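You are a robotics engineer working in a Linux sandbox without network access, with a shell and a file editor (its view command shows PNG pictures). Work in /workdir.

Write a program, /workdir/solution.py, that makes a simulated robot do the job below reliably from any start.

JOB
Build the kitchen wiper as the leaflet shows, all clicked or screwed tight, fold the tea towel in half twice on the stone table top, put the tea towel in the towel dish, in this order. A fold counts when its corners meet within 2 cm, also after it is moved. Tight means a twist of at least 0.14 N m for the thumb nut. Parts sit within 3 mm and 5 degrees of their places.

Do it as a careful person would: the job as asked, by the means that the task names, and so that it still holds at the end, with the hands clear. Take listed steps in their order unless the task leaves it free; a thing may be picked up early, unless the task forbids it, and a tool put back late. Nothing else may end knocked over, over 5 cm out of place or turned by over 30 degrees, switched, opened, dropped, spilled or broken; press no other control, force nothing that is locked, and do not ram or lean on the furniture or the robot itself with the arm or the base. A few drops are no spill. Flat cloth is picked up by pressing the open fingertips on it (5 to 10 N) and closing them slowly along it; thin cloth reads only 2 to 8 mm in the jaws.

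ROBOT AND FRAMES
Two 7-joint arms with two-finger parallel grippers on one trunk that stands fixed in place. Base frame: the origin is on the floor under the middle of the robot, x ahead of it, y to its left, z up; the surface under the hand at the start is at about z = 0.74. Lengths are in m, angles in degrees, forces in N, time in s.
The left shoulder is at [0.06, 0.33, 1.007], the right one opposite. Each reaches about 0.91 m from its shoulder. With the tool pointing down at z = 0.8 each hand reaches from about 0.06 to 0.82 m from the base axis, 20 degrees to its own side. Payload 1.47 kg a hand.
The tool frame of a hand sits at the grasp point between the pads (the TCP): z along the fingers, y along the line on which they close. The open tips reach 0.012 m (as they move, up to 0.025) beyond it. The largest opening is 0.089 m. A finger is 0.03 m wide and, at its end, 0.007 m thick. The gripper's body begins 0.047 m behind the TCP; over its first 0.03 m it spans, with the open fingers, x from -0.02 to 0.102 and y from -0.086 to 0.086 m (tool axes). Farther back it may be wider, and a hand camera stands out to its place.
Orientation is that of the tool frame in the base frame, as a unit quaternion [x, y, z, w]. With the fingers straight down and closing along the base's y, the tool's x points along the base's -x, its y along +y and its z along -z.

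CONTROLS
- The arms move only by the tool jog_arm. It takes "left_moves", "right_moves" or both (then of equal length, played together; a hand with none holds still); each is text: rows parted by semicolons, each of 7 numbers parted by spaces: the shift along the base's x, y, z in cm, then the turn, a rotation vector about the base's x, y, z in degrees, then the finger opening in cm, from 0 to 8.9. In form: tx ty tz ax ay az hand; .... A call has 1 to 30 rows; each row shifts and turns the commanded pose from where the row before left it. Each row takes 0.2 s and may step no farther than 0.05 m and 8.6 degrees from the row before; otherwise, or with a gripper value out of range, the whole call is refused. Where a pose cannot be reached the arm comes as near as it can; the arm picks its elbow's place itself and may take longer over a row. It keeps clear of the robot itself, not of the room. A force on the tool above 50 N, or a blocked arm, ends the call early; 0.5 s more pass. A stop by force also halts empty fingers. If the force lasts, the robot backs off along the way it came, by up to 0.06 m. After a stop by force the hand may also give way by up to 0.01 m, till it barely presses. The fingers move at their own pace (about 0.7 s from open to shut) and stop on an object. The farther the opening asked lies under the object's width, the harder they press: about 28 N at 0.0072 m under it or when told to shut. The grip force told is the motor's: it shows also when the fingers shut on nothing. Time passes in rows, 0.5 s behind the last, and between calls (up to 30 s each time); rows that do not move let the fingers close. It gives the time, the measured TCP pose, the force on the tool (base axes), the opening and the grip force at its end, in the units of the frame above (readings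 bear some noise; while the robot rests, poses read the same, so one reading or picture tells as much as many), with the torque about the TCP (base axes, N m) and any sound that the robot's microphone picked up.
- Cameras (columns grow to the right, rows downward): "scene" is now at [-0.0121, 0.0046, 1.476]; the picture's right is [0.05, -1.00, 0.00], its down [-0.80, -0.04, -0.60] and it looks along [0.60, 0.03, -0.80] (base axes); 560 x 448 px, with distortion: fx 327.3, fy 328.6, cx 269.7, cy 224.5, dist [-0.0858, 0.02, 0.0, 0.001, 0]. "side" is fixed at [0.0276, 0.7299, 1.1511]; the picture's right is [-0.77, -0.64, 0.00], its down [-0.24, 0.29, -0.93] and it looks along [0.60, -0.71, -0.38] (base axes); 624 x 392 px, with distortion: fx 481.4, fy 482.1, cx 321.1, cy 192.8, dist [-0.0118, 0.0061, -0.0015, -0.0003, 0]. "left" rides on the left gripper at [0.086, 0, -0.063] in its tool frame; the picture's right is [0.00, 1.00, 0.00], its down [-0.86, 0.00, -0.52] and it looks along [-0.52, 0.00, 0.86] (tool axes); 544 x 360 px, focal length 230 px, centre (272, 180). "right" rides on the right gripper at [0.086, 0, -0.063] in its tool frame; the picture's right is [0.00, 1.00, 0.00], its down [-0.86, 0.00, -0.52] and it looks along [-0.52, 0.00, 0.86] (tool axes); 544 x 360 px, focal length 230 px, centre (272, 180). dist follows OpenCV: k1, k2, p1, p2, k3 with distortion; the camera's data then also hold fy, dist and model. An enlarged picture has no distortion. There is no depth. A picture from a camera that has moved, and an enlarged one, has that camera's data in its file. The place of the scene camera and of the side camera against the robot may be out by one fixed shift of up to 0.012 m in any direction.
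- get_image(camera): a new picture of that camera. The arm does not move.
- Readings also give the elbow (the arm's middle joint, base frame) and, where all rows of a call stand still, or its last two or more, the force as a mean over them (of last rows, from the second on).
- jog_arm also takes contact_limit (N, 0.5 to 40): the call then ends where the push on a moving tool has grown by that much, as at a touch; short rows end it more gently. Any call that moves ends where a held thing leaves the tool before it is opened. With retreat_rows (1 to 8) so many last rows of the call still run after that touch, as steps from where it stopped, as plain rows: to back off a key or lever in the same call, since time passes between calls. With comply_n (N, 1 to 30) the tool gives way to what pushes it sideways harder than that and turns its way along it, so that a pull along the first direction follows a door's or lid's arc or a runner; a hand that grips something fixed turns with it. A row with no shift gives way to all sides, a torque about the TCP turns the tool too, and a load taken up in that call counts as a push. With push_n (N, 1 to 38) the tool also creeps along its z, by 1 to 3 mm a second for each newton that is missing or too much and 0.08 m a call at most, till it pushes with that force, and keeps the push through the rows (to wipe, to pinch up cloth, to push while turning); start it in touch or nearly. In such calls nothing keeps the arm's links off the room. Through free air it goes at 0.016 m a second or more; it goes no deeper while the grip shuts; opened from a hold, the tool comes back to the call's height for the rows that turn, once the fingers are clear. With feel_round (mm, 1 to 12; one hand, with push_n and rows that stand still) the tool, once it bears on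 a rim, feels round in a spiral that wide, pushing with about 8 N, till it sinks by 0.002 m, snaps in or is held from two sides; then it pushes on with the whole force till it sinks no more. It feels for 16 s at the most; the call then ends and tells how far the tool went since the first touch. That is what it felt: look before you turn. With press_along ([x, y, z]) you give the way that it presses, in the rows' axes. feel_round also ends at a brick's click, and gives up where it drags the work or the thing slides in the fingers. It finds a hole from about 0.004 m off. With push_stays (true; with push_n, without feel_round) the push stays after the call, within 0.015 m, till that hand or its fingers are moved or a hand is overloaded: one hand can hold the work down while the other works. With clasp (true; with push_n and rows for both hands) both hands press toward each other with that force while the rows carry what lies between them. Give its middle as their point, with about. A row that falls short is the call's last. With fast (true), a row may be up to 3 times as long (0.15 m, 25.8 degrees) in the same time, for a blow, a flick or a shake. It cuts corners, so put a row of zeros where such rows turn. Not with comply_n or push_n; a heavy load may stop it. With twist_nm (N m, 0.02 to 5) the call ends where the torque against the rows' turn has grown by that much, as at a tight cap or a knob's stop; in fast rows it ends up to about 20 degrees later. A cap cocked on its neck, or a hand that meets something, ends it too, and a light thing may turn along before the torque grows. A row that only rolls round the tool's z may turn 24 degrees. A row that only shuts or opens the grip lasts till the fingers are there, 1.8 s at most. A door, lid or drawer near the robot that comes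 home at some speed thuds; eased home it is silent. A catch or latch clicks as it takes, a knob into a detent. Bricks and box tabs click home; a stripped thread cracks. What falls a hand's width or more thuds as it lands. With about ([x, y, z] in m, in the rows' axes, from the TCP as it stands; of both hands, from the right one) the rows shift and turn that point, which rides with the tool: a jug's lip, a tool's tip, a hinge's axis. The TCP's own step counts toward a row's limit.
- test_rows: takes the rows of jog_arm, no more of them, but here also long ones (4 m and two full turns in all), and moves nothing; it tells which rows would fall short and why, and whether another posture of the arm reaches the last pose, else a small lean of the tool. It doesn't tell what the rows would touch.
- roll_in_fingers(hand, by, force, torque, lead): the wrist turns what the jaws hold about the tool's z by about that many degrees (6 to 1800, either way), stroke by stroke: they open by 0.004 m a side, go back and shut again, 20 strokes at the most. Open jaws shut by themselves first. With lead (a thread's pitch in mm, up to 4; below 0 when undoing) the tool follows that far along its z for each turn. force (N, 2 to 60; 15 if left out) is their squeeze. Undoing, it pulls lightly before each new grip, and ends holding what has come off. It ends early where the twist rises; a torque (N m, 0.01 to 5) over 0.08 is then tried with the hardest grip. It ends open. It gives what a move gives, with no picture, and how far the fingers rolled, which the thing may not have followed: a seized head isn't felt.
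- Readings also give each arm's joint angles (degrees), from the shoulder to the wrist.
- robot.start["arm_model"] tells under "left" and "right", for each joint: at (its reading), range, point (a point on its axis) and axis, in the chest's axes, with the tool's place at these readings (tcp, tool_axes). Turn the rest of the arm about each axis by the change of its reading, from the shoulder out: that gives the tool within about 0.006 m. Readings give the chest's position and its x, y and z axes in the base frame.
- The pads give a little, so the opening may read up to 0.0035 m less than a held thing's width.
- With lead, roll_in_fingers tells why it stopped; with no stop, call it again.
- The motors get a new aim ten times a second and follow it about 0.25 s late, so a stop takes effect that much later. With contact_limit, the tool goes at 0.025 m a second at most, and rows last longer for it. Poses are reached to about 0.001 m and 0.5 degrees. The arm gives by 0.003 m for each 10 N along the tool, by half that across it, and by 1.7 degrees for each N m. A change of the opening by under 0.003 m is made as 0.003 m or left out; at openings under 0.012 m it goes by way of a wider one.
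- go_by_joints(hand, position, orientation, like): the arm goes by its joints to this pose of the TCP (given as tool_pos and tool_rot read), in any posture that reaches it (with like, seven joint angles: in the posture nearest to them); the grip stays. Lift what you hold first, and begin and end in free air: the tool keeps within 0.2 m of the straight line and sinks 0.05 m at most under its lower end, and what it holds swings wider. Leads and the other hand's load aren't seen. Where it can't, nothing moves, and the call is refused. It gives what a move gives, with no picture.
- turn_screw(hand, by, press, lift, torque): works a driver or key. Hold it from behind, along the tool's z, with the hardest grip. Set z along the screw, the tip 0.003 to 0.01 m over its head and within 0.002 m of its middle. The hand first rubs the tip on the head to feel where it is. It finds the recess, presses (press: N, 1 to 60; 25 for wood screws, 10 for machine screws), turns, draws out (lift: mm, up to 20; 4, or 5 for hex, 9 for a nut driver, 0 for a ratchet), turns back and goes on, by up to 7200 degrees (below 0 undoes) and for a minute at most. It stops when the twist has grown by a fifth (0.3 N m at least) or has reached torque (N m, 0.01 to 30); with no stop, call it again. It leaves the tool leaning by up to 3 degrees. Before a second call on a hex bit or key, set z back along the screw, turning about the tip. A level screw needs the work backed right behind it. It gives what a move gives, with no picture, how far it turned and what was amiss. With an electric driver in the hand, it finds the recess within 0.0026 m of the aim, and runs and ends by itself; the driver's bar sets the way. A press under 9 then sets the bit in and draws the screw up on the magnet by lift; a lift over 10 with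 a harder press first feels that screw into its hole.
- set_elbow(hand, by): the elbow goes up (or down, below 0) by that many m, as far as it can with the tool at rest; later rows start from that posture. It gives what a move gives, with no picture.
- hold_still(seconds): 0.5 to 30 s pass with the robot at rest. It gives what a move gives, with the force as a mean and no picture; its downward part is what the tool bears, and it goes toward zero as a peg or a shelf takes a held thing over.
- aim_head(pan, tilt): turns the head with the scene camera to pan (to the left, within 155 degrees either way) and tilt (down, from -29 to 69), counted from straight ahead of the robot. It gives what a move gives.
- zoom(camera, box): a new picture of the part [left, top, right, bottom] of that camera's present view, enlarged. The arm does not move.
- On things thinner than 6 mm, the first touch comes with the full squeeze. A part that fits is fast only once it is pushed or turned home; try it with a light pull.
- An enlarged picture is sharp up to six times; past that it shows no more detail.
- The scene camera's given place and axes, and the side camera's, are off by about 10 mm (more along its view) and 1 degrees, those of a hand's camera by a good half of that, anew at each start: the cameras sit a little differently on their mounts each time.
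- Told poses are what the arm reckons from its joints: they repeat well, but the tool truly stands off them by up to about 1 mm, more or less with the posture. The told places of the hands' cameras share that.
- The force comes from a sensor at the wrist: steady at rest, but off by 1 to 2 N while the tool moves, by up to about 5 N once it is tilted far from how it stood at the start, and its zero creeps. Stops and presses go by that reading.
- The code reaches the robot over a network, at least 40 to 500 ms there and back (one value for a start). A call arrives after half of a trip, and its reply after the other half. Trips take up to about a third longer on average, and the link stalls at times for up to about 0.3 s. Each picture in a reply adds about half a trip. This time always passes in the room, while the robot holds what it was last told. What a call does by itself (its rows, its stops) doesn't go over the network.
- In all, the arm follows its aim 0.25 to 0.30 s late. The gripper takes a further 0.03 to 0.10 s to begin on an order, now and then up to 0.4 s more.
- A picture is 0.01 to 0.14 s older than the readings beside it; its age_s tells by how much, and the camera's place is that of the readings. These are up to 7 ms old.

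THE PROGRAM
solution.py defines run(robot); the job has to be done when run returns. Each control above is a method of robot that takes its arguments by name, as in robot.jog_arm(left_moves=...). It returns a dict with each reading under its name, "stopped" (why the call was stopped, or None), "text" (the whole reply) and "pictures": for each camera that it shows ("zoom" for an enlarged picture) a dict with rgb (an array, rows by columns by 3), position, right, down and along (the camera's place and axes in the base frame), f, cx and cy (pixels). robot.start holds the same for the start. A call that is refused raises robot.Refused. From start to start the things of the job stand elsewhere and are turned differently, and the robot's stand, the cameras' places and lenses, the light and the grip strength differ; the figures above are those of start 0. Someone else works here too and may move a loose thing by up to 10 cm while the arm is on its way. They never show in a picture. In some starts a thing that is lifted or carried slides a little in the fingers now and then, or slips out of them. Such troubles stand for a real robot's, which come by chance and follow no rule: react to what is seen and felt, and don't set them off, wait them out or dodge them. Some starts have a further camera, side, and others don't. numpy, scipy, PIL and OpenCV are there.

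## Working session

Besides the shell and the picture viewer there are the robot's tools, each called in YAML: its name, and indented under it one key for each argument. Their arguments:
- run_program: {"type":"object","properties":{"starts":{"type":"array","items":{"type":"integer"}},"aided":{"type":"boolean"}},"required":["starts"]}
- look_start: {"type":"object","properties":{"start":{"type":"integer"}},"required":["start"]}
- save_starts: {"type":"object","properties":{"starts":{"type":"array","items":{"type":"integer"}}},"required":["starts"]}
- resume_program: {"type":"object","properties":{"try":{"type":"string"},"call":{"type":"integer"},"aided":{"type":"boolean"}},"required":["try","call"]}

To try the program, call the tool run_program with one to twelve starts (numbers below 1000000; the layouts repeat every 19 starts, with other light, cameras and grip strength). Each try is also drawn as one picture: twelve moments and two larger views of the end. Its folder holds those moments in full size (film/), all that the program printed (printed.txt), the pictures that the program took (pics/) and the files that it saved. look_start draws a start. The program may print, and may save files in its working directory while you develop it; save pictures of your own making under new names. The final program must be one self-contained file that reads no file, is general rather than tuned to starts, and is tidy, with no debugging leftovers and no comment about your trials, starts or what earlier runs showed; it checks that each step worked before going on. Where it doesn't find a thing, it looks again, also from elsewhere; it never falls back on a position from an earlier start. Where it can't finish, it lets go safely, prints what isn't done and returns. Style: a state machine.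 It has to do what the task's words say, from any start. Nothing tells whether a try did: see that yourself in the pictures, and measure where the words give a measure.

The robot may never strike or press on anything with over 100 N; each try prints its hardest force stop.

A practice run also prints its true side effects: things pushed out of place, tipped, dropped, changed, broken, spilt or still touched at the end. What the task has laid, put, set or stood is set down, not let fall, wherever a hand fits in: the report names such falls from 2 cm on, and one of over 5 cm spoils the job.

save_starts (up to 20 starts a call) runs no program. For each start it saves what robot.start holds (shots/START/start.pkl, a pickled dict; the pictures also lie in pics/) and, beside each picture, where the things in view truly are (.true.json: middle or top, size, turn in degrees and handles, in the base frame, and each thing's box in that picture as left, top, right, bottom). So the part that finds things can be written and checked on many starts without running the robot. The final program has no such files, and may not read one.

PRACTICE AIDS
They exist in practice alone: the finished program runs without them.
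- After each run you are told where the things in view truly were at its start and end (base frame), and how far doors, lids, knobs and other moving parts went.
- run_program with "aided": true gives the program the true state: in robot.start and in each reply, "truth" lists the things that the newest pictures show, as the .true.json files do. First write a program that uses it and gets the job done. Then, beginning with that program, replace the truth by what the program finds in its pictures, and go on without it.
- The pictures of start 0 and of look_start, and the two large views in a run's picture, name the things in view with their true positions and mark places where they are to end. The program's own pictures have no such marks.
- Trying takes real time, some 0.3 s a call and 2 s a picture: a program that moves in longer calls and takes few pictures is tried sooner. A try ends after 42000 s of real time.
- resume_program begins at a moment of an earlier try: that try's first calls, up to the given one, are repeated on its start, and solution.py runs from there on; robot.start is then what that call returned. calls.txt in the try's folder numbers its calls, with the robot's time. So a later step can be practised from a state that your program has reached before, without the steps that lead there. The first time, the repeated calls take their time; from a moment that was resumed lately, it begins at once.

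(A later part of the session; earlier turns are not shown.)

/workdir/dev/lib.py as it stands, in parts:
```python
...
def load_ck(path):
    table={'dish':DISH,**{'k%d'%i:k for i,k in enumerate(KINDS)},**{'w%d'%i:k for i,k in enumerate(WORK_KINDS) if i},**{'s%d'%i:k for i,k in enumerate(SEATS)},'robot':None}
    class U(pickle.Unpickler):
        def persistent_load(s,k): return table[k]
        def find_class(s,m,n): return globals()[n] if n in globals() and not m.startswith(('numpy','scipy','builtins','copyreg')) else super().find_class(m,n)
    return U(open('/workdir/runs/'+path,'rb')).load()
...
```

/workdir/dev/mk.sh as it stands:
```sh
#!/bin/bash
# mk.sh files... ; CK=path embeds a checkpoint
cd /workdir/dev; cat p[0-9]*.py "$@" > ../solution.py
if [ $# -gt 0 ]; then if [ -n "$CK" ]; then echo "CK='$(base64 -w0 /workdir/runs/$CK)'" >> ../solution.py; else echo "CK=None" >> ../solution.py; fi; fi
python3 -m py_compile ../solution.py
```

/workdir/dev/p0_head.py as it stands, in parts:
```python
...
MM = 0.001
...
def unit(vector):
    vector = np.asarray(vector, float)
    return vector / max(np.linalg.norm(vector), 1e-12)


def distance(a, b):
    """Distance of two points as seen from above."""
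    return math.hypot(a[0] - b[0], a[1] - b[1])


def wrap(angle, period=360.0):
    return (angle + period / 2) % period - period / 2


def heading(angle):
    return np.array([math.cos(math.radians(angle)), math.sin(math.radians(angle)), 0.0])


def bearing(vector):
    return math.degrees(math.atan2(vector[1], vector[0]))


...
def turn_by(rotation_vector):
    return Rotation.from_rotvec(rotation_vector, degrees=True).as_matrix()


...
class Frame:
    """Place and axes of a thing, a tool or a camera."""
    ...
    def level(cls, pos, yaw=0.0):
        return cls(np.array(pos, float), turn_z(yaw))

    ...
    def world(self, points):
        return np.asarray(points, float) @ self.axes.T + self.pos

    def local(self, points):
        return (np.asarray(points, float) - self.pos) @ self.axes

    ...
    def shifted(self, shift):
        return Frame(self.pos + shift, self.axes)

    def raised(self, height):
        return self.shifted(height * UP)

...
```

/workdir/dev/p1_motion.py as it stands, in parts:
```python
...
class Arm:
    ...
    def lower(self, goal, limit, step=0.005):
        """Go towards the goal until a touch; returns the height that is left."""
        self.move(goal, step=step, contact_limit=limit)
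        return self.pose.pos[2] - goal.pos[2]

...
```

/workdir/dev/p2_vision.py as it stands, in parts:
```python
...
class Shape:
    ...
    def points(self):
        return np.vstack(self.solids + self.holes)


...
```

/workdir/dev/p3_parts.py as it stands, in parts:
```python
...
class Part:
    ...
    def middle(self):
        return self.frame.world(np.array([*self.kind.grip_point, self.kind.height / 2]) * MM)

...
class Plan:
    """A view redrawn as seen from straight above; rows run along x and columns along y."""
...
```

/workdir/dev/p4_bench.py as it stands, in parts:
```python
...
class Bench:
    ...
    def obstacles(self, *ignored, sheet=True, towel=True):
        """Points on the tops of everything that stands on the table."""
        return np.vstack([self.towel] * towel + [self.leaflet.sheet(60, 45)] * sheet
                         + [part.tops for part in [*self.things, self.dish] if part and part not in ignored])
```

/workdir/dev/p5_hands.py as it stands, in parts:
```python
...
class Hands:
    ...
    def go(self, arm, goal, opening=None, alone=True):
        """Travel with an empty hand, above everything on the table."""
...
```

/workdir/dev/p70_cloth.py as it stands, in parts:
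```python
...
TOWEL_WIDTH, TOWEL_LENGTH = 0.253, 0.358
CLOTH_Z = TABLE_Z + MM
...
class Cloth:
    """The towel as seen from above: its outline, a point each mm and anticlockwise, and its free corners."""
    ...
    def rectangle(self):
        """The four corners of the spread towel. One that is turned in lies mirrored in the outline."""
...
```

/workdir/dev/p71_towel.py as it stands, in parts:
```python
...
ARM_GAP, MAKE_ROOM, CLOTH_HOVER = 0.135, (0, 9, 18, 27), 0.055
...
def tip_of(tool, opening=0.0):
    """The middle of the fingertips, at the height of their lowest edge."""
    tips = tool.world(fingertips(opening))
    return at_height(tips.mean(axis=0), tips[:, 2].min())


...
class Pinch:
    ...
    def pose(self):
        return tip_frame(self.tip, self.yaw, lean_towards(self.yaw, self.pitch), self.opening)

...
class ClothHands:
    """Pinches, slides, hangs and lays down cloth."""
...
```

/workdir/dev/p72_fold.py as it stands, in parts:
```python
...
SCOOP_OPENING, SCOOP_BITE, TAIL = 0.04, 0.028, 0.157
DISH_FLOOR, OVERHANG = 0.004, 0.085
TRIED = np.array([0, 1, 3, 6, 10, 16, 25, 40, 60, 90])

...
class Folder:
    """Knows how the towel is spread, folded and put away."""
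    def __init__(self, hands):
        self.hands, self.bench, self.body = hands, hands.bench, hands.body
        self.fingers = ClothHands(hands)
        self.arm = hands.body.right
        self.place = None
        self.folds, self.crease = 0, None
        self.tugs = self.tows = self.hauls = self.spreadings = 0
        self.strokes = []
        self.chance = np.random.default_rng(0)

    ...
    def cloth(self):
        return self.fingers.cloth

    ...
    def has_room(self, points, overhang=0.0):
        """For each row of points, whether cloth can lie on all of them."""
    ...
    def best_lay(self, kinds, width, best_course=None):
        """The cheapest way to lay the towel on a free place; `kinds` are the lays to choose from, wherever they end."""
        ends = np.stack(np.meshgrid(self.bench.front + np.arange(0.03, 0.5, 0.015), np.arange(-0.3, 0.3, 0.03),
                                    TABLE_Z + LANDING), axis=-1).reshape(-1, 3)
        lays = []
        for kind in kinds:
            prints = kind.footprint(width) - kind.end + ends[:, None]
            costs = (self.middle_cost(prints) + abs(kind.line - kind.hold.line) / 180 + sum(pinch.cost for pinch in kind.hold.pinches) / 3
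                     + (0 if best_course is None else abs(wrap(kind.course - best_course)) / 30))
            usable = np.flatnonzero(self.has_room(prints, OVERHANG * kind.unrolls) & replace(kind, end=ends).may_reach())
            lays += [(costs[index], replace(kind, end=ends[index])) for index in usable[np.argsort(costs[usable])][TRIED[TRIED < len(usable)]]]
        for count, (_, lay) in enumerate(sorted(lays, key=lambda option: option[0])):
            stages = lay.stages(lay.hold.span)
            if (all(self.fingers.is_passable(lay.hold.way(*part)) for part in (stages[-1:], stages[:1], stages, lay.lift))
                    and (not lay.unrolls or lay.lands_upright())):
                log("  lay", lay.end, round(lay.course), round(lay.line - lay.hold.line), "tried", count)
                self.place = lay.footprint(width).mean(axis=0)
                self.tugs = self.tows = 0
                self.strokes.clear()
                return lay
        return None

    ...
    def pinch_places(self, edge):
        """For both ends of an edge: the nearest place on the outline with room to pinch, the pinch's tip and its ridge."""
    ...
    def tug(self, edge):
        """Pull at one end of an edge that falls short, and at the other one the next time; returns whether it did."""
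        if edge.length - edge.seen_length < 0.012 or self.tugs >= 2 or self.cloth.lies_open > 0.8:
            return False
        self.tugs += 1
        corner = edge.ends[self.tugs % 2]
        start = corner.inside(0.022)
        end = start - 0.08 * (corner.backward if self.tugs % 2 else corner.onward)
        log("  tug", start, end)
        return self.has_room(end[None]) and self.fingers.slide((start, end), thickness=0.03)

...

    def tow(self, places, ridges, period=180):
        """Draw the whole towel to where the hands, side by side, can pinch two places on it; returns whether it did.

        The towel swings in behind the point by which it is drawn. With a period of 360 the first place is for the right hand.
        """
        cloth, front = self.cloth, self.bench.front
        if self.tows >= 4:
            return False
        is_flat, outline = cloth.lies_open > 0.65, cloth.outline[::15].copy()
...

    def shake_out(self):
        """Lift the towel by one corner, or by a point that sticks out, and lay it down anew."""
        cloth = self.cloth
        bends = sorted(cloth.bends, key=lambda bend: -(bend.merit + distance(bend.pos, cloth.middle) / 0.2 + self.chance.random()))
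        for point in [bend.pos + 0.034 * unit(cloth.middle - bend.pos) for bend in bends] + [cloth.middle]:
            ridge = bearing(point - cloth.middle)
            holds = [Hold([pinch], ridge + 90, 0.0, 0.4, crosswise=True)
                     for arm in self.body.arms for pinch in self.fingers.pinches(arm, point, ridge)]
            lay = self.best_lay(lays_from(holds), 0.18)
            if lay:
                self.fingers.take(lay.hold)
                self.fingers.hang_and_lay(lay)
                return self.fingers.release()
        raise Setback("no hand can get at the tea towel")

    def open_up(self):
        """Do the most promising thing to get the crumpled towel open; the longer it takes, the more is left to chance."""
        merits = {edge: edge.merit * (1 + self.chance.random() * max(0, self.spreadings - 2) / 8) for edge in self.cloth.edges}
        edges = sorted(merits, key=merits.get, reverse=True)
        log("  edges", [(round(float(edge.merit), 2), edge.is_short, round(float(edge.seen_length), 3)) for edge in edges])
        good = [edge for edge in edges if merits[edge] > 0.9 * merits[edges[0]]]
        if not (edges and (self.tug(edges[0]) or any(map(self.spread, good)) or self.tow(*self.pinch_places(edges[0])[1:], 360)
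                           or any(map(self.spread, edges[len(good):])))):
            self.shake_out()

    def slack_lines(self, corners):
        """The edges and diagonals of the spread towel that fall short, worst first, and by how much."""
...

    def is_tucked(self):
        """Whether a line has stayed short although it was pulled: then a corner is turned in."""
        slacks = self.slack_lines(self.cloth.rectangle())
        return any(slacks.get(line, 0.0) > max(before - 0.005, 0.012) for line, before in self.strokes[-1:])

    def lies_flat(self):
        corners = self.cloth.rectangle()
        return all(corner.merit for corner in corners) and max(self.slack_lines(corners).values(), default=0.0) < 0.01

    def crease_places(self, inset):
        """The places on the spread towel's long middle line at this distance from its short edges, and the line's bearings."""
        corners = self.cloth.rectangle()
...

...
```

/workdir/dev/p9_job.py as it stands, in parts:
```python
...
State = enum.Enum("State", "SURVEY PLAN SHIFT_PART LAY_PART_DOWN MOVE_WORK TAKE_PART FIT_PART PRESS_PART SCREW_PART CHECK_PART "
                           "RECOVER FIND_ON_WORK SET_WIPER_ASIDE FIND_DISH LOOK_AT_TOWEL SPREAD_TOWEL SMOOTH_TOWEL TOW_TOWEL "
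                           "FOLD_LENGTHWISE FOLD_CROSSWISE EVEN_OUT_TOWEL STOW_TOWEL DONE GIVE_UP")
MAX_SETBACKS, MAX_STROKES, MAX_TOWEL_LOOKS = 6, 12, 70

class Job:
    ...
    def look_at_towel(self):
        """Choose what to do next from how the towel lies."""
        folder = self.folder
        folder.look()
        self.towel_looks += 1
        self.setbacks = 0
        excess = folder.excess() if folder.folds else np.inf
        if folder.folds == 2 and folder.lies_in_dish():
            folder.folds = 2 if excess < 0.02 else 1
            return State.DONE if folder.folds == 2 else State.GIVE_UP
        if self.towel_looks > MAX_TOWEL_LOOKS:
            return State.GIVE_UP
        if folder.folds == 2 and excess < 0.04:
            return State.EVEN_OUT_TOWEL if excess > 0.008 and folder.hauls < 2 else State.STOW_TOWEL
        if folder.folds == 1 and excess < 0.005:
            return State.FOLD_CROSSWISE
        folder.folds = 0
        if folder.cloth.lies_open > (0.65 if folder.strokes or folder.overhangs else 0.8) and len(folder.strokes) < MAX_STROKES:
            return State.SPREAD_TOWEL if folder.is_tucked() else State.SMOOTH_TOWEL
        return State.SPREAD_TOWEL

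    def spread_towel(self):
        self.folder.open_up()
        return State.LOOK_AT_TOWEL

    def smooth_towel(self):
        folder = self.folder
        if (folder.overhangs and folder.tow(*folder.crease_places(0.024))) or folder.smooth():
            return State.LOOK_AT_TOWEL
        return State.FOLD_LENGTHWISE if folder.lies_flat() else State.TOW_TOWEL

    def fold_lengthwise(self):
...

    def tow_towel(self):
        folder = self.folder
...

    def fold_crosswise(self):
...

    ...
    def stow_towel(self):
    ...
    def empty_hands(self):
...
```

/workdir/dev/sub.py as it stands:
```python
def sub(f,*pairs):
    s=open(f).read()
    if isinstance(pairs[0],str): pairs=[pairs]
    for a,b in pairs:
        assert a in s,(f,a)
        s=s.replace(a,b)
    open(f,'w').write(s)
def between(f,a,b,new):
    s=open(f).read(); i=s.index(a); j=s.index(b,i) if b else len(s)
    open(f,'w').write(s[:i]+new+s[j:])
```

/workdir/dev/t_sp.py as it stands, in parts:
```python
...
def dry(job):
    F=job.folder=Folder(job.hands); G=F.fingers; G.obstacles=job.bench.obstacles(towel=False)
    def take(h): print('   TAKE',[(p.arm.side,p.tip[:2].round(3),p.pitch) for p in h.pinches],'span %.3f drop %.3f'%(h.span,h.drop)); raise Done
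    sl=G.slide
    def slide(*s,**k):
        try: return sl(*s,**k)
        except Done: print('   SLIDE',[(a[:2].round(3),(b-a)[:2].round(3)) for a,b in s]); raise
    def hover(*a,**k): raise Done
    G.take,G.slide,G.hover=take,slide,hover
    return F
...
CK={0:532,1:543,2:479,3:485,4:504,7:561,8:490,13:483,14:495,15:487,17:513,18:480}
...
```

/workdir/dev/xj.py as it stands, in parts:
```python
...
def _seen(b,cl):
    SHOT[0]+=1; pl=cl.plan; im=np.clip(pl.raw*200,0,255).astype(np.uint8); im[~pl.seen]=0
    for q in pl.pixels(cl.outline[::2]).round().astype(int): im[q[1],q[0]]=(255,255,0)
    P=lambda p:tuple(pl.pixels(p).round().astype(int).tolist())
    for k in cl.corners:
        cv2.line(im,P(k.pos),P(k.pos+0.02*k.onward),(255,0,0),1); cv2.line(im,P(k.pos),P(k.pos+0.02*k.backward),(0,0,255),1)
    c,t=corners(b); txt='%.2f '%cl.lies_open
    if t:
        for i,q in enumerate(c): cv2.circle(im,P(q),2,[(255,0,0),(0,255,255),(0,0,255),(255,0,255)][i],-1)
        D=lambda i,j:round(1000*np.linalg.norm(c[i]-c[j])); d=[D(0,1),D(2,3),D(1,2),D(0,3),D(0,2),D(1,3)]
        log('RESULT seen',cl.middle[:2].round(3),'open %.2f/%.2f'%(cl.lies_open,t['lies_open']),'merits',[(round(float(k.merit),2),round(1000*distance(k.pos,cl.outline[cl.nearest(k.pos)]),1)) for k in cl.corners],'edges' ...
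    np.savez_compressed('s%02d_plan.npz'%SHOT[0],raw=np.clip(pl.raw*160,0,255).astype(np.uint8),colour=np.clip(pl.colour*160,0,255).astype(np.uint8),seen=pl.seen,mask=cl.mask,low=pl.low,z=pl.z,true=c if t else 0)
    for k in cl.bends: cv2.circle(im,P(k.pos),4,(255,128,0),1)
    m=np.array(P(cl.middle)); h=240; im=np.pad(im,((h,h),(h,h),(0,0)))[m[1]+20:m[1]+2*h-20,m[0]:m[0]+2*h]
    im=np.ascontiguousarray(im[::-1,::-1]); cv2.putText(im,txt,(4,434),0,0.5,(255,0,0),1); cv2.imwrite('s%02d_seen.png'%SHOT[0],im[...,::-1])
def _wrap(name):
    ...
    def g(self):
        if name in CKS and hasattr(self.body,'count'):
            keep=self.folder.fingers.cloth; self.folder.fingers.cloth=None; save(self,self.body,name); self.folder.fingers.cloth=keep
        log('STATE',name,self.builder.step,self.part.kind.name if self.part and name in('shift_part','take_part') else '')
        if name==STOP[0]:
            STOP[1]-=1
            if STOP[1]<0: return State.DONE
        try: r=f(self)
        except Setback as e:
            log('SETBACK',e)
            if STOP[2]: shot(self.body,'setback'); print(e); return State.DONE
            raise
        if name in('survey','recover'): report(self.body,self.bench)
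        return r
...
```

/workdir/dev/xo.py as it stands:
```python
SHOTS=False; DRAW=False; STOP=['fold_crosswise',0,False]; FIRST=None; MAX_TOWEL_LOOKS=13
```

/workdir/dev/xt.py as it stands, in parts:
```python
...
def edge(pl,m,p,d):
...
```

```bash
cd /workdir/dev; cat > /tmp/e.py <<'E'
from sub import *
sub('p72_fold.py','self.has_room(end[None])','self.has_room(self.cloth.outline + end - start, 1.0)')
E
PYTHONPATH=. python3 /tmp/e.py
cat > t_tow.py <<'E'
# offline: rigid flat towel, follow the tows/lays as planned
exec(open('/workdir/dev/t_sp.py').read().split("if __name__")[0])
def flat(frame,front,cut=None):
    pl=Plan.__new__(Plan); pl.step=MM; pl.z=CLOTH_Z; pl.low=frame.pos[:2]-0.3
    pl.seen=np.ones((600,600),bool); P=pl.points(pl.seen); L=frame.local(P).reshape(600,600,3)
    m=(abs(L[...,0])<0.178)&(abs(L[...,1])<0.1265)&(P[:,0].reshape(600,600)>front-0.004)
    if cut: m&=(cut[0]*L[...,0]+cut[1]*L[...,1]<0.178+0.1265-0.06)
    im=np.ones((600,600,3),np.float32); im[m]=(0.33,0.43,0.28); im[m&(abs((L[...,0]+0.024)%0.048-0.024)<0.005)&(abs(L[...,0])<0.16)]=0.9
    pl.raw=pl.colour=im; return Cloth(pl,m)
def play(job,frame,cut=None,quiet=True):
    F=dry(job); G=F.fingers; out=[]; last={}
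    sl=ClothHands.slide
    def slide(*s,**k):
        try: return sl(G,*s,**k)
        except Done: last['s']=s; return True
    def take(h): raise Done
    G.slide,G.take=slide,take
    bl=F.best_lay
    def best_lay(*a): last['l']=bl(*a); return last['l']
    F.best_lay=best_lay
    for i in range(10):
        G.cloth=flat(frame,job.bench.front,cut); last.clear(); st=State.SPREAD_TOWEL if cut else State.SMOOTH_TOWEL
        try:
            while st is not State.LOOK_AT_TOWEL: st=getattr(job,st.name.lower())()
        except Done: pass
        if 's' in last:
            s=last['s']
            if len(s[0])<3: out.append('stroke'); break
            a,b,t=s[0]; frame=Frame.level(Frame.level(b,t).world(frame.pos-a),frame.yaw+t); out.append('tow%.0f/%.0f'%(100*distance(a,b),t))
        else:
            l=last['l']
            if st is State.FOLD_LENGTHWISE: out.append('FOLD%.0f@%.2f,%.2f'%(wrap(l.course),*l.end[:2])); break
            if not l.unrolls: out.append('shake'); break
            short=l.hold.drop>0.26; D=0.356 if short else 0.253
            bad=frame.world([cut[0]*0.178,cut[1]*0.1265,0]); ok=min(distance(p.tip,bad) for p in l.hold.pinches)>0.15
            frame=Frame.level(l.end+(D/2-l.hold.drop+0.02)*heading(l.course),l.course+90*(not short)); cut=None
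            out.append('%s%s%.0f(%.0f)@%.2f,%.2f'%('' if ok else 'BAD','S' if short else 'L',wrap(l.course),l.line-l.hold.line,*l.end[:2]))
    return ' '.join(out)
def bench_job(s):
    if s==6:
        job=bench_job(3); b=job.bench; d=np.array([-0.05,0,0]); b.front-=0.05
        for p in [b.dish,*b.things]: p.frame=p.frame.shifted(d) if not hasattr(p,'_m') else p.frame; p._m=1
        b.leaflet.foot=b.leaflet.foot.shifted(d); return job
    return load_ck(f'063_start{s}/ck{CK[s]:04d}.pkl')
def one(a):
    s,yaw,cut=a; job=bench_job(s); t=time.time(); f=job.bench.front
    r=play(job,Frame.level([f+(0.15 if yaw==90 else 0.2),-0.03,CLOTH_Z],yaw),cut)
    return '%2d f%.2f yaw%3d %s: %s  %.0fs'%(s,f,yaw,cut,r,time.time()-t)
if __name__=='__main__':
    log=lambda *a:None
    import multiprocessing as mp
    with mp.Pool(os.cpu_count()) as p:
        for r in p.imap(one,[(int(s),yaw,cut) for s in sys.argv[1:] for yaw,cut in ((0,(1,-1)),(0,(-1,1)),(90,(1,-1)),(90,(1,1)),(90,(-1,1)))]): print(r,flush=True)
E
nproc; timeout 550 python3 t_tow.py 6 3 15 0 7 4 13 17 1
```

```text
2
 6 f0.24 yaw  0 (1, -1): L0(-90)@0.59,-0.00 FOLD-180@0.48,-0.00  3s
 6 f0.24 yaw  0 (-1, 1): S0(-0)@0.59,-0.00 FOLD-180@0.48,-0.00  5s
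 6 f0.24 yaw 90 (1, -1): S0(90)@0.59,-0.00 FOLD-180@0.48,-0.00  5s
 6 f0.24 yaw 90 (1, 1): L0(-0)@0.59,-0.00 FOLD-180@0.48,-0.00  2s
 6 f0.24 yaw 90 (-1, 1): L0(0)@0.59,-0.00 FOLD-180@0.48,-0.00  3s
 3 f0.29 yaw  0 (1, -1): L0(-90)@0.59,-0.00 FOLD-180@0.49,-0.00  2s
 3 f0.29 yaw  0 (-1, 1): S0(-0)@0.64,-0.00 FOLD-180@0.49,-0.00  4s
 3 f0.29 yaw 90 (1, -1): S0(90)@0.64,-0.00 FOLD-180@0.49,-0.00  4s
 3 f0.29 yaw 90 (1, 1): L0(-0)@0.59,-0.00 FOLD-180@0.49,-0.00  2s
 3 f0.29 yaw 90 (-1, 1): L0(-0)@0.59,-0.00 FOLD-180@0.49,-0.00  2s
15 f0.29 yaw  0 (1, -1): L0(-90)@0.59,-0.00 FOLD-180@0.48,-0.00  2s
15 f0.29 yaw  0 (-1, 1): S0(0)@0.64,-0.00 FOLD-180@0.48,-0.00  4s
15 f0.29 yaw 90 (1, -1): S0(90)@0.64,-0.00 FOLD-180@0.48,-0.00  4s
15 f0.29 yaw 90 (1, 1): L0(0)@0.59,-0.00 FOLD-180@0.48,-0.00  2s
15 f0.29 yaw 90 (-1, 1): L0(-0)@0.59,-0.00 FOLD-180@0.48,-0.00  2s
 0 f0.34 yaw  0 (1, -1): L0(-90)@0.58,-0.00 FOLD-180@0.47,-0.00  2s
 0 f0.34 yaw  0 (-1, 1): S0(0)@0.67,-0.00 FOLD-180@0.47,-0.00  4s
 0 f0.34 yaw 90 (1, -1): S0(90)@0.67,-0.00 FOLD-180@0.47,-0.00  5s
 0 f0.34 yaw 90 (1, 1): L0(0)@0.58,-0.00 FOLD-180@0.47,-0.00  2s
 0 f0.34 yaw 90 (-1, 1): L0(-0)@0.58,-0.00 FOLD-180@0.47,-0.00  3s
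 7 f0.34 yaw  0 (1, -1): L0(-90)@0.59,-0.00 FOLD-180@0.49,-0.00  2s
 7 f0.34 yaw  0 (-1, 1): S0(-0)@0.67,-0.00 FOLD-180@0.49,-0.00  4s
 7 f0.34 yaw 90 (1, -1): S0(90)@0.67,-0.00 FOLD-180@0.49,-0.00  4s
 7 f0.34 yaw 90 (1, 1): L0(-0)@0.59,-0.00 FOLD-180@0.49,-0.00  2s
 7 f0.34 yaw 90 (-1, 1): L0(0)@0.59,-0.00 FOLD-180@0.49,-0.00  3s
 4 f0.39 yaw  0 (1, -1): tow18/-40 tow21/-45 L0(-5)@0.62,-0.00 FOLD-180@0.48,-0.00  3s
 4 f0.39 yaw  0 (-1, 1): S0(-0)@0.69,-0.00 FOLD-180@0.48,-0.00  4s
 4 f0.39 yaw 90 (1, -1): tow6/3 S0(87)@0.69,-0.00 FOLD-180@0.48,-0.00  4s
 4 f0.39 yaw 90 (1, 1): L0(0)@0.62,-0.00 FOLD-180@0.48,-0.00  2s
 4 f0.39 yaw 90 (-1, 1): L0(0)@0.62,-0.00 FOLD-180@0.48,-0.00  2s
13 f0.39 yaw  0 (1, -1): tow24/-50 tow21/-32 L0(-8)@0.61,-0.00 FOLD-180@0.48,-0.00  3s
13 f0.39 yaw  0 (-1, 1): S0(-0)@0.69,-0.00 FOLD-180@0.48,-0.00  4s
13 f0.39 yaw 90 (1, -1): tow6/3 S0(87)@0.69,-0.00 FOLD-180@0.48,-0.00  4s
13 f0.39 yaw 90 (1, 1): L0(-0)@0.61,-0.00 FOLD-180@0.48,-0.00  2s
13 f0.39 yaw 90 (-1, 1): L0(0)@0.61,-0.00 FOLD-180@0.48,-0.00  2s
17 f0.39 yaw  0 (1, -1): tow24/-50 L0(-40)@0.61,-0.00 FOLD-180@0.48,-0.00  2s
17 f0.39 yaw  0 (-1, 1): S0(-0)@0.69,-0.00 FOLD-180@0.48,-0.00  4s
17 f0.39 yaw 90 (1, -1): tow6/3 S0(87)@0.69,-0.00 FOLD-180@0.48,-0.00  4s
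17 f0.39 yaw 90 (1, 1): L0(-0)@0.61,-0.00 FOLD-180@0.48,-0.00  2s
17 f0.39 yaw 90 (-1, 1): L0(0)@0.61,-0.00 FOLD-180@0.48,-0.00  2s
 1 f0.44 yaw  0 (1, -1): tow24/-50 tow21/-38 L0(-3)@0.67,-0.00 FOLD-180@0.50,-0.00  2s
 1 f0.44 yaw  0 (-1, 1): tow3/2 tow3/2 tow3/-2 tow3/2 shake  3s
 1 f0.44 yaw 90 (1, -1): tow3/0 tow3/0 tow3/0 tow3/0 BADL0(-0)@0.68,-0.00 FOLD-180@0.50,-0.00  3s
 1 f0.44 yaw 90 (1, 1): L0(-0)@0.67,-0.00 FOLD-180@0.50,-0.00  3s
 1 f0.44 yaw 90 (-1, 1): L0(0)@0.67,-0.00 FOLD-180@0.50,-0.00  2s
```

```bash
cd /workdir/dev; cat > /tmp/e.py <<'E'
from sub import *
f='p72_fold.py'
between(f,'    def tow(self','    def shake_out','''    def tow_strokes(self):
        """Ways to draw the towel by a point near its border: start, end, and the turn by which it swings in behind."""
        cloth, strokes = self.cloth, []
        points = [*cloth.outline[::60], *(bend.pos for bend in cloth.bends)]
        for point, angle, length in itertools.product(points, range(-90, 91, 15), np.arange(0.03, 0.3, 0.03)):
            start = point + 0.035 * unit(cloth.middle - point)
            lever = distance(start, cloth.middle)
            fading = math.exp(-length * lever / (lever ** 2 + 0.15 * cloth.area))
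            turn = angle - 2 * math.degrees(math.atan(fading * math.tan(math.radians(angle / 2))))
            strokes.append((start, start + length * heading(bearing(start - cloth.middle) + angle), turn))
        return strokes

    def tow(self, places, to_spread=False):
        """Draw the towel to where the hands, side by side, can pinch two places on it; returns whether it did.

        To be spread it needs the first place on the right, and it may hang a little over the table's edge.
        """
        if self.tows >= MAX_TOWS:
            return False
        cloth, front = self.cloth, self.bench.front
        strokes, outline = self.tow_strokes(), cloth.outline[::15].copy()
        hanging = outline[:, 0] < front + 0.003
        outline[hanging, 0] -= min(OVERHANG, (TOWEL_WIDTH * TOWEL_LENGTH - cloth.area) / (0.015 * hanging.sum() + 0.03))
        moved = np.array([Frame.level(end, turn).world(np.vstack([places, outline]) - start) for start, end, turn in strokes])
        pairs, outlines = moved[:, :2], moved[:, 2:]
        left, right = (np.maximum(abs(np.hypot(*(pairs - arm.shoulder).T[:2]) - 0.5) - 0.17, 0) for arm in self.body.arms)
        strains = right[0] + left[1] if to_spread else np.minimum(right[0] + left[1], left[0] + right[1])
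        skews = np.array([abs(wrap(bearing(second - first) - 90, 360 if to_spread else 180)) for first, second in pairs])
        nearest = np.minimum(outlines[..., 0].min(axis=1) + OVERHANG * (to_spread and cloth.lies_open > 0.75), pairs[..., 0].min(axis=1))
        costs = (2 * strains + 0.3 * abs(pairs[..., 1].mean(axis=1)) + np.maximum(skews - 30, 0) / 400
                 + [0.15 * distance(start, end) + abs(turn) / 2000 for start, end, turn in strokes]
                 + 3 * np.maximum(front + 0.025 - nearest, 0) + ~self.has_room(outlines, np.inf))
        for index in np.argsort(costs)[:400]:
            if self.fingers.slide(strokes[index], thickness=0.012 if cloth.lies_open > 0.8 else 0.04):
                log("  tow", *strokes[index], round(costs[index], 3))
                self.tows, self.place = self.tows + 1, outlines[index].mean(axis=0)
                return True
        return False

''')
sub(f,'self.tow(*self.pinch_places(edges[0])[1:], 360)','self.tow(self.pinch_places(edges[0])[1], True)')
sub(f,'end - start, 1.0)','end - start, np.inf)')
sub(f,'DISH_FLOOR, OVERHANG = 0.004, 0.085','DISH_FLOOR, OVERHANG = 0.004, 0.085\nMAX_TOWS, MAX_STROKES = 4, 12')
sub(f,'''        self.strokes = []
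''','''        self.strokes, self.is_tucked = [], False
''')
sub(f,'''                self.strokes.clear()
''','''                self.strokes, self.is_tucked = [], False
''')
between(f,'    def is_tucked','    def lies_flat','''    def can_be_smoothed(self):
        """Whether strokes may get the towel flat. A line that stays short when it is pulled has a corner turned in."""
        if self.cloth.lies_open < (0.65 if self.strokes or self.overhangs else 0.8) or len(self.strokes) >= MAX_STROKES:
            return False
        slacks = self.slack_lines(self.cloth.rectangle())
        self.is_tucked |= any(slacks.get(line, 0.0) > max(before - 0.005, 0.012) for line, before in self.strokes[-1:])
        return not self.is_tucked

''')
f='p9_job.py'
between(f,'        if folder.cloth.lies_open > (0.65','    def spread_towel','''        return State.SMOOTH_TOWEL if folder.can_be_smoothed() else State.SPREAD_TOWEL

''')
sub(f,'folder.tow(*folder.crease_places(0.024))','folder.tow(folder.crease_places(0.024)[0])')
sub(f,'MAX_SETBACKS, MAX_STROKES, MAX_TOWEL_LOOKS = 6, 12, 70','MAX_SETBACKS, MAX_TOWEL_LOOKS = 6, 70')
sub('xj.py',"    np.savez_compressed(","    else: log('RESULT seen',cl.middle[:2].round(3),'open %.2f/0'%cl.lies_open,'merits',[round(float(k.merit),2) for k in cl.corners])\n    np.savez_compressed(")
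E
PYTHONPATH=. python3 /tmp/e.py; timeout 550 python3 t_tow.py 4 13 17 1; sed -i 's/^    G.take,G.slide,G.hover=take,slide,hover/    G.take,G.slide,G.hover=take,slide,hover; F.tugs=int(os.environ.get("TUGS",0))/' t_sp.py; TUGS=2 python3 t_sp.py 0:1 1:1 2:1 3:1 4:1 7:1 8:1 13:1 14:1 15:1 17:1 18:1
```

```text
 4 f0.39 yaw  0 (1, -1): tow21/-46 L0(-44)@0.62,-0.00 FOLD-180@0.48,-0.00  3s
 4 f0.39 yaw  0 (-1, 1): S0(-0)@0.69,-0.00 FOLD-180@0.48,-0.00  4s
 4 f0.39 yaw 90 (1, -1): tow21/25 S0(65)@0.69,-0.00 FOLD-180@0.48,-0.00  4s
 4 f0.39 yaw 90 (1, 1): L0(0)@0.62,-0.00 FOLD-180@0.48,-0.00  2s
 4 f0.39 yaw 90 (-1, 1): L0(0)@0.62,-0.00 FOLD-180@0.48,-0.00  2s
13 f0.39 yaw  0 (1, -1): tow21/-46 L0(-44)@0.61,-0.00 FOLD-180@0.48,-0.00  2s
13 f0.39 yaw  0 (-1, 1): S0(-0)@0.69,-0.00 FOLD-180@0.48,-0.00  4s
13 f0.39 yaw 90 (1, -1): tow21/25 S0(65)@0.69,-0.00 FOLD-180@0.48,-0.00  4s
13 f0.39 yaw 90 (1, 1): L0(-0)@0.61,-0.00 FOLD-180@0.48,-0.00  2s
13 f0.39 yaw 90 (-1, 1): L0(0)@0.61,-0.00 FOLD-180@0.48,-0.00  2s
17 f0.39 yaw  0 (1, -1): tow21/-46 L0(-44)@0.61,-0.00 FOLD-180@0.48,-0.00  3s
17 f0.39 yaw  0 (-1, 1): S0(-0)@0.69,-0.00 FOLD-180@0.48,-0.00  4s
17 f0.39 yaw 90 (1, -1): tow21/25 S0(65)@0.69,-0.00 FOLD-180@0.48,-0.00  4s
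17 f0.39 yaw 90 (1, 1): L0(-0)@0.61,-0.00 FOLD-180@0.48,-0.00  2s
17 f0.39 yaw 90 (-1, 1): L0(0)@0.61,-0.00 FOLD-180@0.48,-0.00  2s
 1 f0.44 yaw  0 (1, -1): tow27/-55 L0(-35)@0.67,-0.00 FOLD-180@0.50,-0.00  2s
 1 f0.44 yaw  0 (-1, 1): tow12/0 S0(0)@0.70,-0.00 tow27/-57 FOLD-180@0.50,-0.00  2s
 1 f0.44 yaw 90 (1, -1): tow18/8 S0(82)@0.70,-0.00 tow27/-57 FOLD-180@0.50,-0.00  2s
 1 f0.44 yaw 90 (1, 1): L0(-0)@0.67,-0.00 FOLD-180@0.50,-0.00  2s
 1 f0.44 yaw 90 (-1, 1): L0(0)@0.67,-0.00 FOLD-180@0.50,-0.00  2s
0:1 0.35
  edges [(2.0, True, 0.233), (0.53, False, 0.179)]
  lay [ 0.67  -0.     0.747] 0 9 tried 17
   TAKE [('right', array([ 0.604, -0.294]), 0), ('left', array([ 0.629, -0.135]), 7)] span 0.194 drop 0.311
    SPREAD_TOWEL 0.5s
1:1 0.40
  edges [(1.84, True, 0.225), (0.96, False, 0.259), (0.58, False, 0.217)]Traceback (most recent call last):
  File "/workdir/dev/t_sp.py", line 17, in slide
    try: return sl(*s,**k)
                ~~^^^^^^^^
  File "/workdir/dev/p71_towel.py", line 466, in slide
    self.hover(arm, start, 0.0, alone=index == 0)
    ~~~~~~~~~~^^^^^^^^^^^^^^^^^^^^^^^^^^^^^^^^^^^
  File "/workdir/dev/t_sp.py", line 19, in hover
    def hover(*a,**k): raise Done
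                       ^^^^^^^^^^
Done

During handling of the above exception, another exception occurred:

Traceback (most recent call last):
  File "/workdir/dev/t_sp.py", line 34, in <module>
    F.fingers.cloth=Cloth(pl,max(blobs(towel_mask(pl,dark)&pl.seen,5000),key=np.sum)); print(a,'%.2f'%F.cloth.lies_open); decide(job)
                                                                                                                          ~~~~~~^^^^^
  File "/workdir/dev/t_sp.py", line 25, in decide
    while st is not State.LOOK_AT_TOWEL: st=getattr(job,st.name.lower())()
                                            ~~~~~~~~~~~~~~~~~~~~~~~~~~~~^^
  File "/workdir/dev/p9_job.py", line 148, in spread_towel
    self.folder.open_up()
    ~~~~~~~~~~~~~~~~~~~^^
  File "/workdir/dev/p72_fold.py", line 222, in open_up
    if not (edges and (self.tug(edges[0]) or any(map(self.spread, good)) or self.tow(self.pinch_places(edges[0])[1], True)
                                                                            ~~~~~~~~^^^^^^^^^^^^^^^^^^^^^^^^^^^^^^^^^^^^^^
  File "/workdir/dev/p72_fold.py", line 195, in tow
    if self.fingers.slide(strokes[index], thickness=0.012 if cloth.lies_open > 0.8 else 0.04):
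       ~~~~~~~~~~~~~~~~~~^^^^^^^^^^^^^^^^^^^^^^^^^^^^^^^^^^^^^^^^^^^^^^^^^^^^^^^^^^^^^^^^^^^^
  File "/workdir/dev/t_sp.py", line 18, in slide
    except Done: print('   SLIDE',[(a[:2].round(3),(b-a)[:2].round(3)) for a,b in s]); raise
                                                                           ^^^
ValueError: too many values to unpack (expected 2)
```

```bash
cd /workdir/dev; sed -i 's/(b-a)\[:2\].round(3)) for a,b in s/(b-a)[:2].round(3),t) for a,b,*t in s/' t_sp.py; TUGS=2 python3 t_sp.py 1:1 2:1 3:1 4:1 7:1 8:1 13:1 14:1 15:1 17:1 18:1 | grep -v edges | cut -c1-150
cat > t_fake.py <<'E'
# offline: a fake robot that only integrates rows, to catch python errors
exec(open('/workdir/dev/t_tow.py').read().split("if __name__=='__main__':\n    log")[0])
class Fake:
    Refused=KeyError
    def __init__(s,b): s.b=b; s.n=0; s.fail=0
    def go_by_joints(s,hand,position,orientation,like): return {hand+'_tool_pos':position,hand+'_tool_rot':orientation,'text':'','stopped':None}
    def jog_arm(s,**k):
        r={'text':'','stopped':None}; s.n+=1
        for a in s.b.arms:
            if a.side+'_moves' not in k: continue
            p=a.pose; rows=np.array([[float(v) for v in x.split()] for x in k[a.side+'_moves'].split(';')]); assert len(rows)<=30
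            for w in rows:
                assert np.linalg.norm(w[:3])<=5 and np.linalg.norm(w[3:6])<=8.6 and 0<=w[6]<=8.9,w
                p=Frame(p.pos+w[:3]/100,turn_by(w[3:6])@p.axes)
            z=tip_of(p,w[6]/100)[2]
            if z<0.7415: p=p.raised(0.7415-z); r['stopped']='touch' if 'contact_limit' in k else None
            width=max(w[6]/100,0.002) if w[6]>0 or a.width>0 else 0
            if w[6]==0 and a.width>0.01 and s.fail: s.fail-=1; width=0
            r.update({a.side+'_tool_pos':p.pos,a.side+'_tool_rot':Rotation.from_matrix(p.axes).as_quat(),a.side+'_grip_width':width,a.side+'_finger_force':25*(w[6]==0)})
        return r
ClothHands.hover=lambda self,arm,pose,opening,alone:self.hands.go(arm,pose.raised(CLOTH_HOVER),opening,alone)
job=bench_job(0); R=job.body.robot=Fake(job.body); F=job.folder=Folder(job.hands); G=F.fingers; G.obstacles=job.bench.obstacles(towel=False)
fr=Frame.level([0.52,0,CLOTH_Z],80); G.cloth=flat(fr,0.34,(1,1))
R.fail=1; print(F.can_be_smoothed()); job.smooth_towel(); print(F.can_be_smoothed()); R.fail=1; job.spread_towel(); F.shake_out(); G.cloth=flat(fr,0.34); job.tow_towel(); job.fold_lengthwise()
R.fail=2
try: job.fold_lengthwise()
except Setback as e: print(e); job.empty_hands()
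job.fold_crosswise(); job.stow_towel(); print(R.n)
E
python3 t_fake.py | grep -v uneven
```

```text
1:1 0.40
   SLIDE [(array([ 0.664, -0.101]), array([-0.121,  0.241]), [0.0])]
    SPREAD_TOWEL 0.1s
2:1 0.39
   SLIDE [(array([ 0.595, -0.121]), array([-0.058,  0.233]), [0.0])]
    SPREAD_TOWEL 0.1s
3:1 0.36
  lay [ 0.637 -0.     0.747] 0 12 tried 7
   TAKE [('right', array([ 0.595, -0.232]), 0), ('left', array([ 0.624, -0.096]), 0)] span 0.178 drop 0.312
    SPREAD_TOWEL 0.5s
4:1 0.36
   SLIDE [(array([ 0.714, -0.121]), array([-0.121,  0.274]), [74.81775504701571])]
    SPREAD_TOWEL 0.3s
7:1 0.39
   SLIDE [(array([ 0.595, -0.22 ]), array([-0.072,  0.291]), [0.0])]
    SPREAD_TOWEL 0.1s
8:1 0.40
  lay [ 0.672 -0.     0.747] 0 19 tried 16
   TAKE [('right', array([ 0.641, -0.217]), 0), ('left', array([ 0.689, -0.079]), 14)] span 0.185 drop 0.312
    SPREAD_TOWEL 0.7s
13:1 0.39
   SLIDE [(array([ 0.604, -0.071]), array([-0.084,  0.225]), [0.0])]
    SPREAD_TOWEL 0.1s
14:1 0.40
   SLIDE [(array([ 0.61 , -0.001]), array([-0.071,  0.132]), [0.0])]
    SPREAD_TOWEL 0.1s
15:1 0.42
  lay [ 0.635 -0.     0.747] 0 17 tried 15
   TAKE [('right', array([ 0.601, -0.236]), 0), ('left', array([ 0.643, -0.096]), 7)] span 0.184 drop 0.312
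    SPREAD_TOWEL 0.6s
17:1 0.36
   SLIDE [(array([ 0.611, -0.103]), array([-0.087,  0.224]), [0.0])]
    SPREAD_TOWEL 0.1s
18:1 0.40
   SLIDE [(array([ 0.635, -0.129]), array([-0.047,  0.296]), [74.47054315261018])]
    SPREAD_TOWEL 0.3s
  slack [3.0, 50.1, 57.5, 0.9, 85.8, 2.9] [1.0, 1.0, 0.0, 1.0]
True
  slack [3.0, 50.1, 57.5, 0.9, 85.8, 2.9] [1.0, 1.0, 0.0, 1.0]
  tautened (0, 2)
  slack [3.0, 50.1, 57.5, 0.9, 85.8, 2.9] [1.0, 1.0, 0.0, 1.0]
False
  edges [(2.4, False, 0.358), (2.23, True, 0.255), (1.04, True, 0.196), (0.96, False, 0.298)]
  lay [ 0.58  -0.     0.747] 0 10 tried 0
  span 0.3265 0.3184
  lay [ 0.565 -0.18   0.747] -75 -10 tried 0
  tow [0.6183 0.0191 0.741 ] [0.6482 0.017  0.741 ] -1.7803439045492624 0.006
  lay [ 0.475 -0.     0.747] -180 10 tried 0
  span 0.318 0.31
  lay [ 0.475 -0.     0.747] -180 10 tried 0
the right hand did not pinch up the towel
  haul [ 0.55  -0.1    0.754] 0 170 270 120
  haul [ 0.5927 -0.5082  0.758 ] -4 -100 -94 113
142
```

```bash
cd /workdir/dev; python3 - <<'E'
from sub import *
sub('xj.py',"        if name==STOP[0]:","        if name in('spread_towel','smooth_towel') and self.body.readings['time_s']>TMAX: print('TMAX'); return State.GIVE_UP\n        if name==STOP[0]:")
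open('xo.py','w').write("SHOTS=False; DRAW=False; STOP=[None,0,False]; FIRST=None; TMAX=800\n")
E
./mk.sh xdev.py xj.py xk.py xo.py
```

```text
(no output)
```

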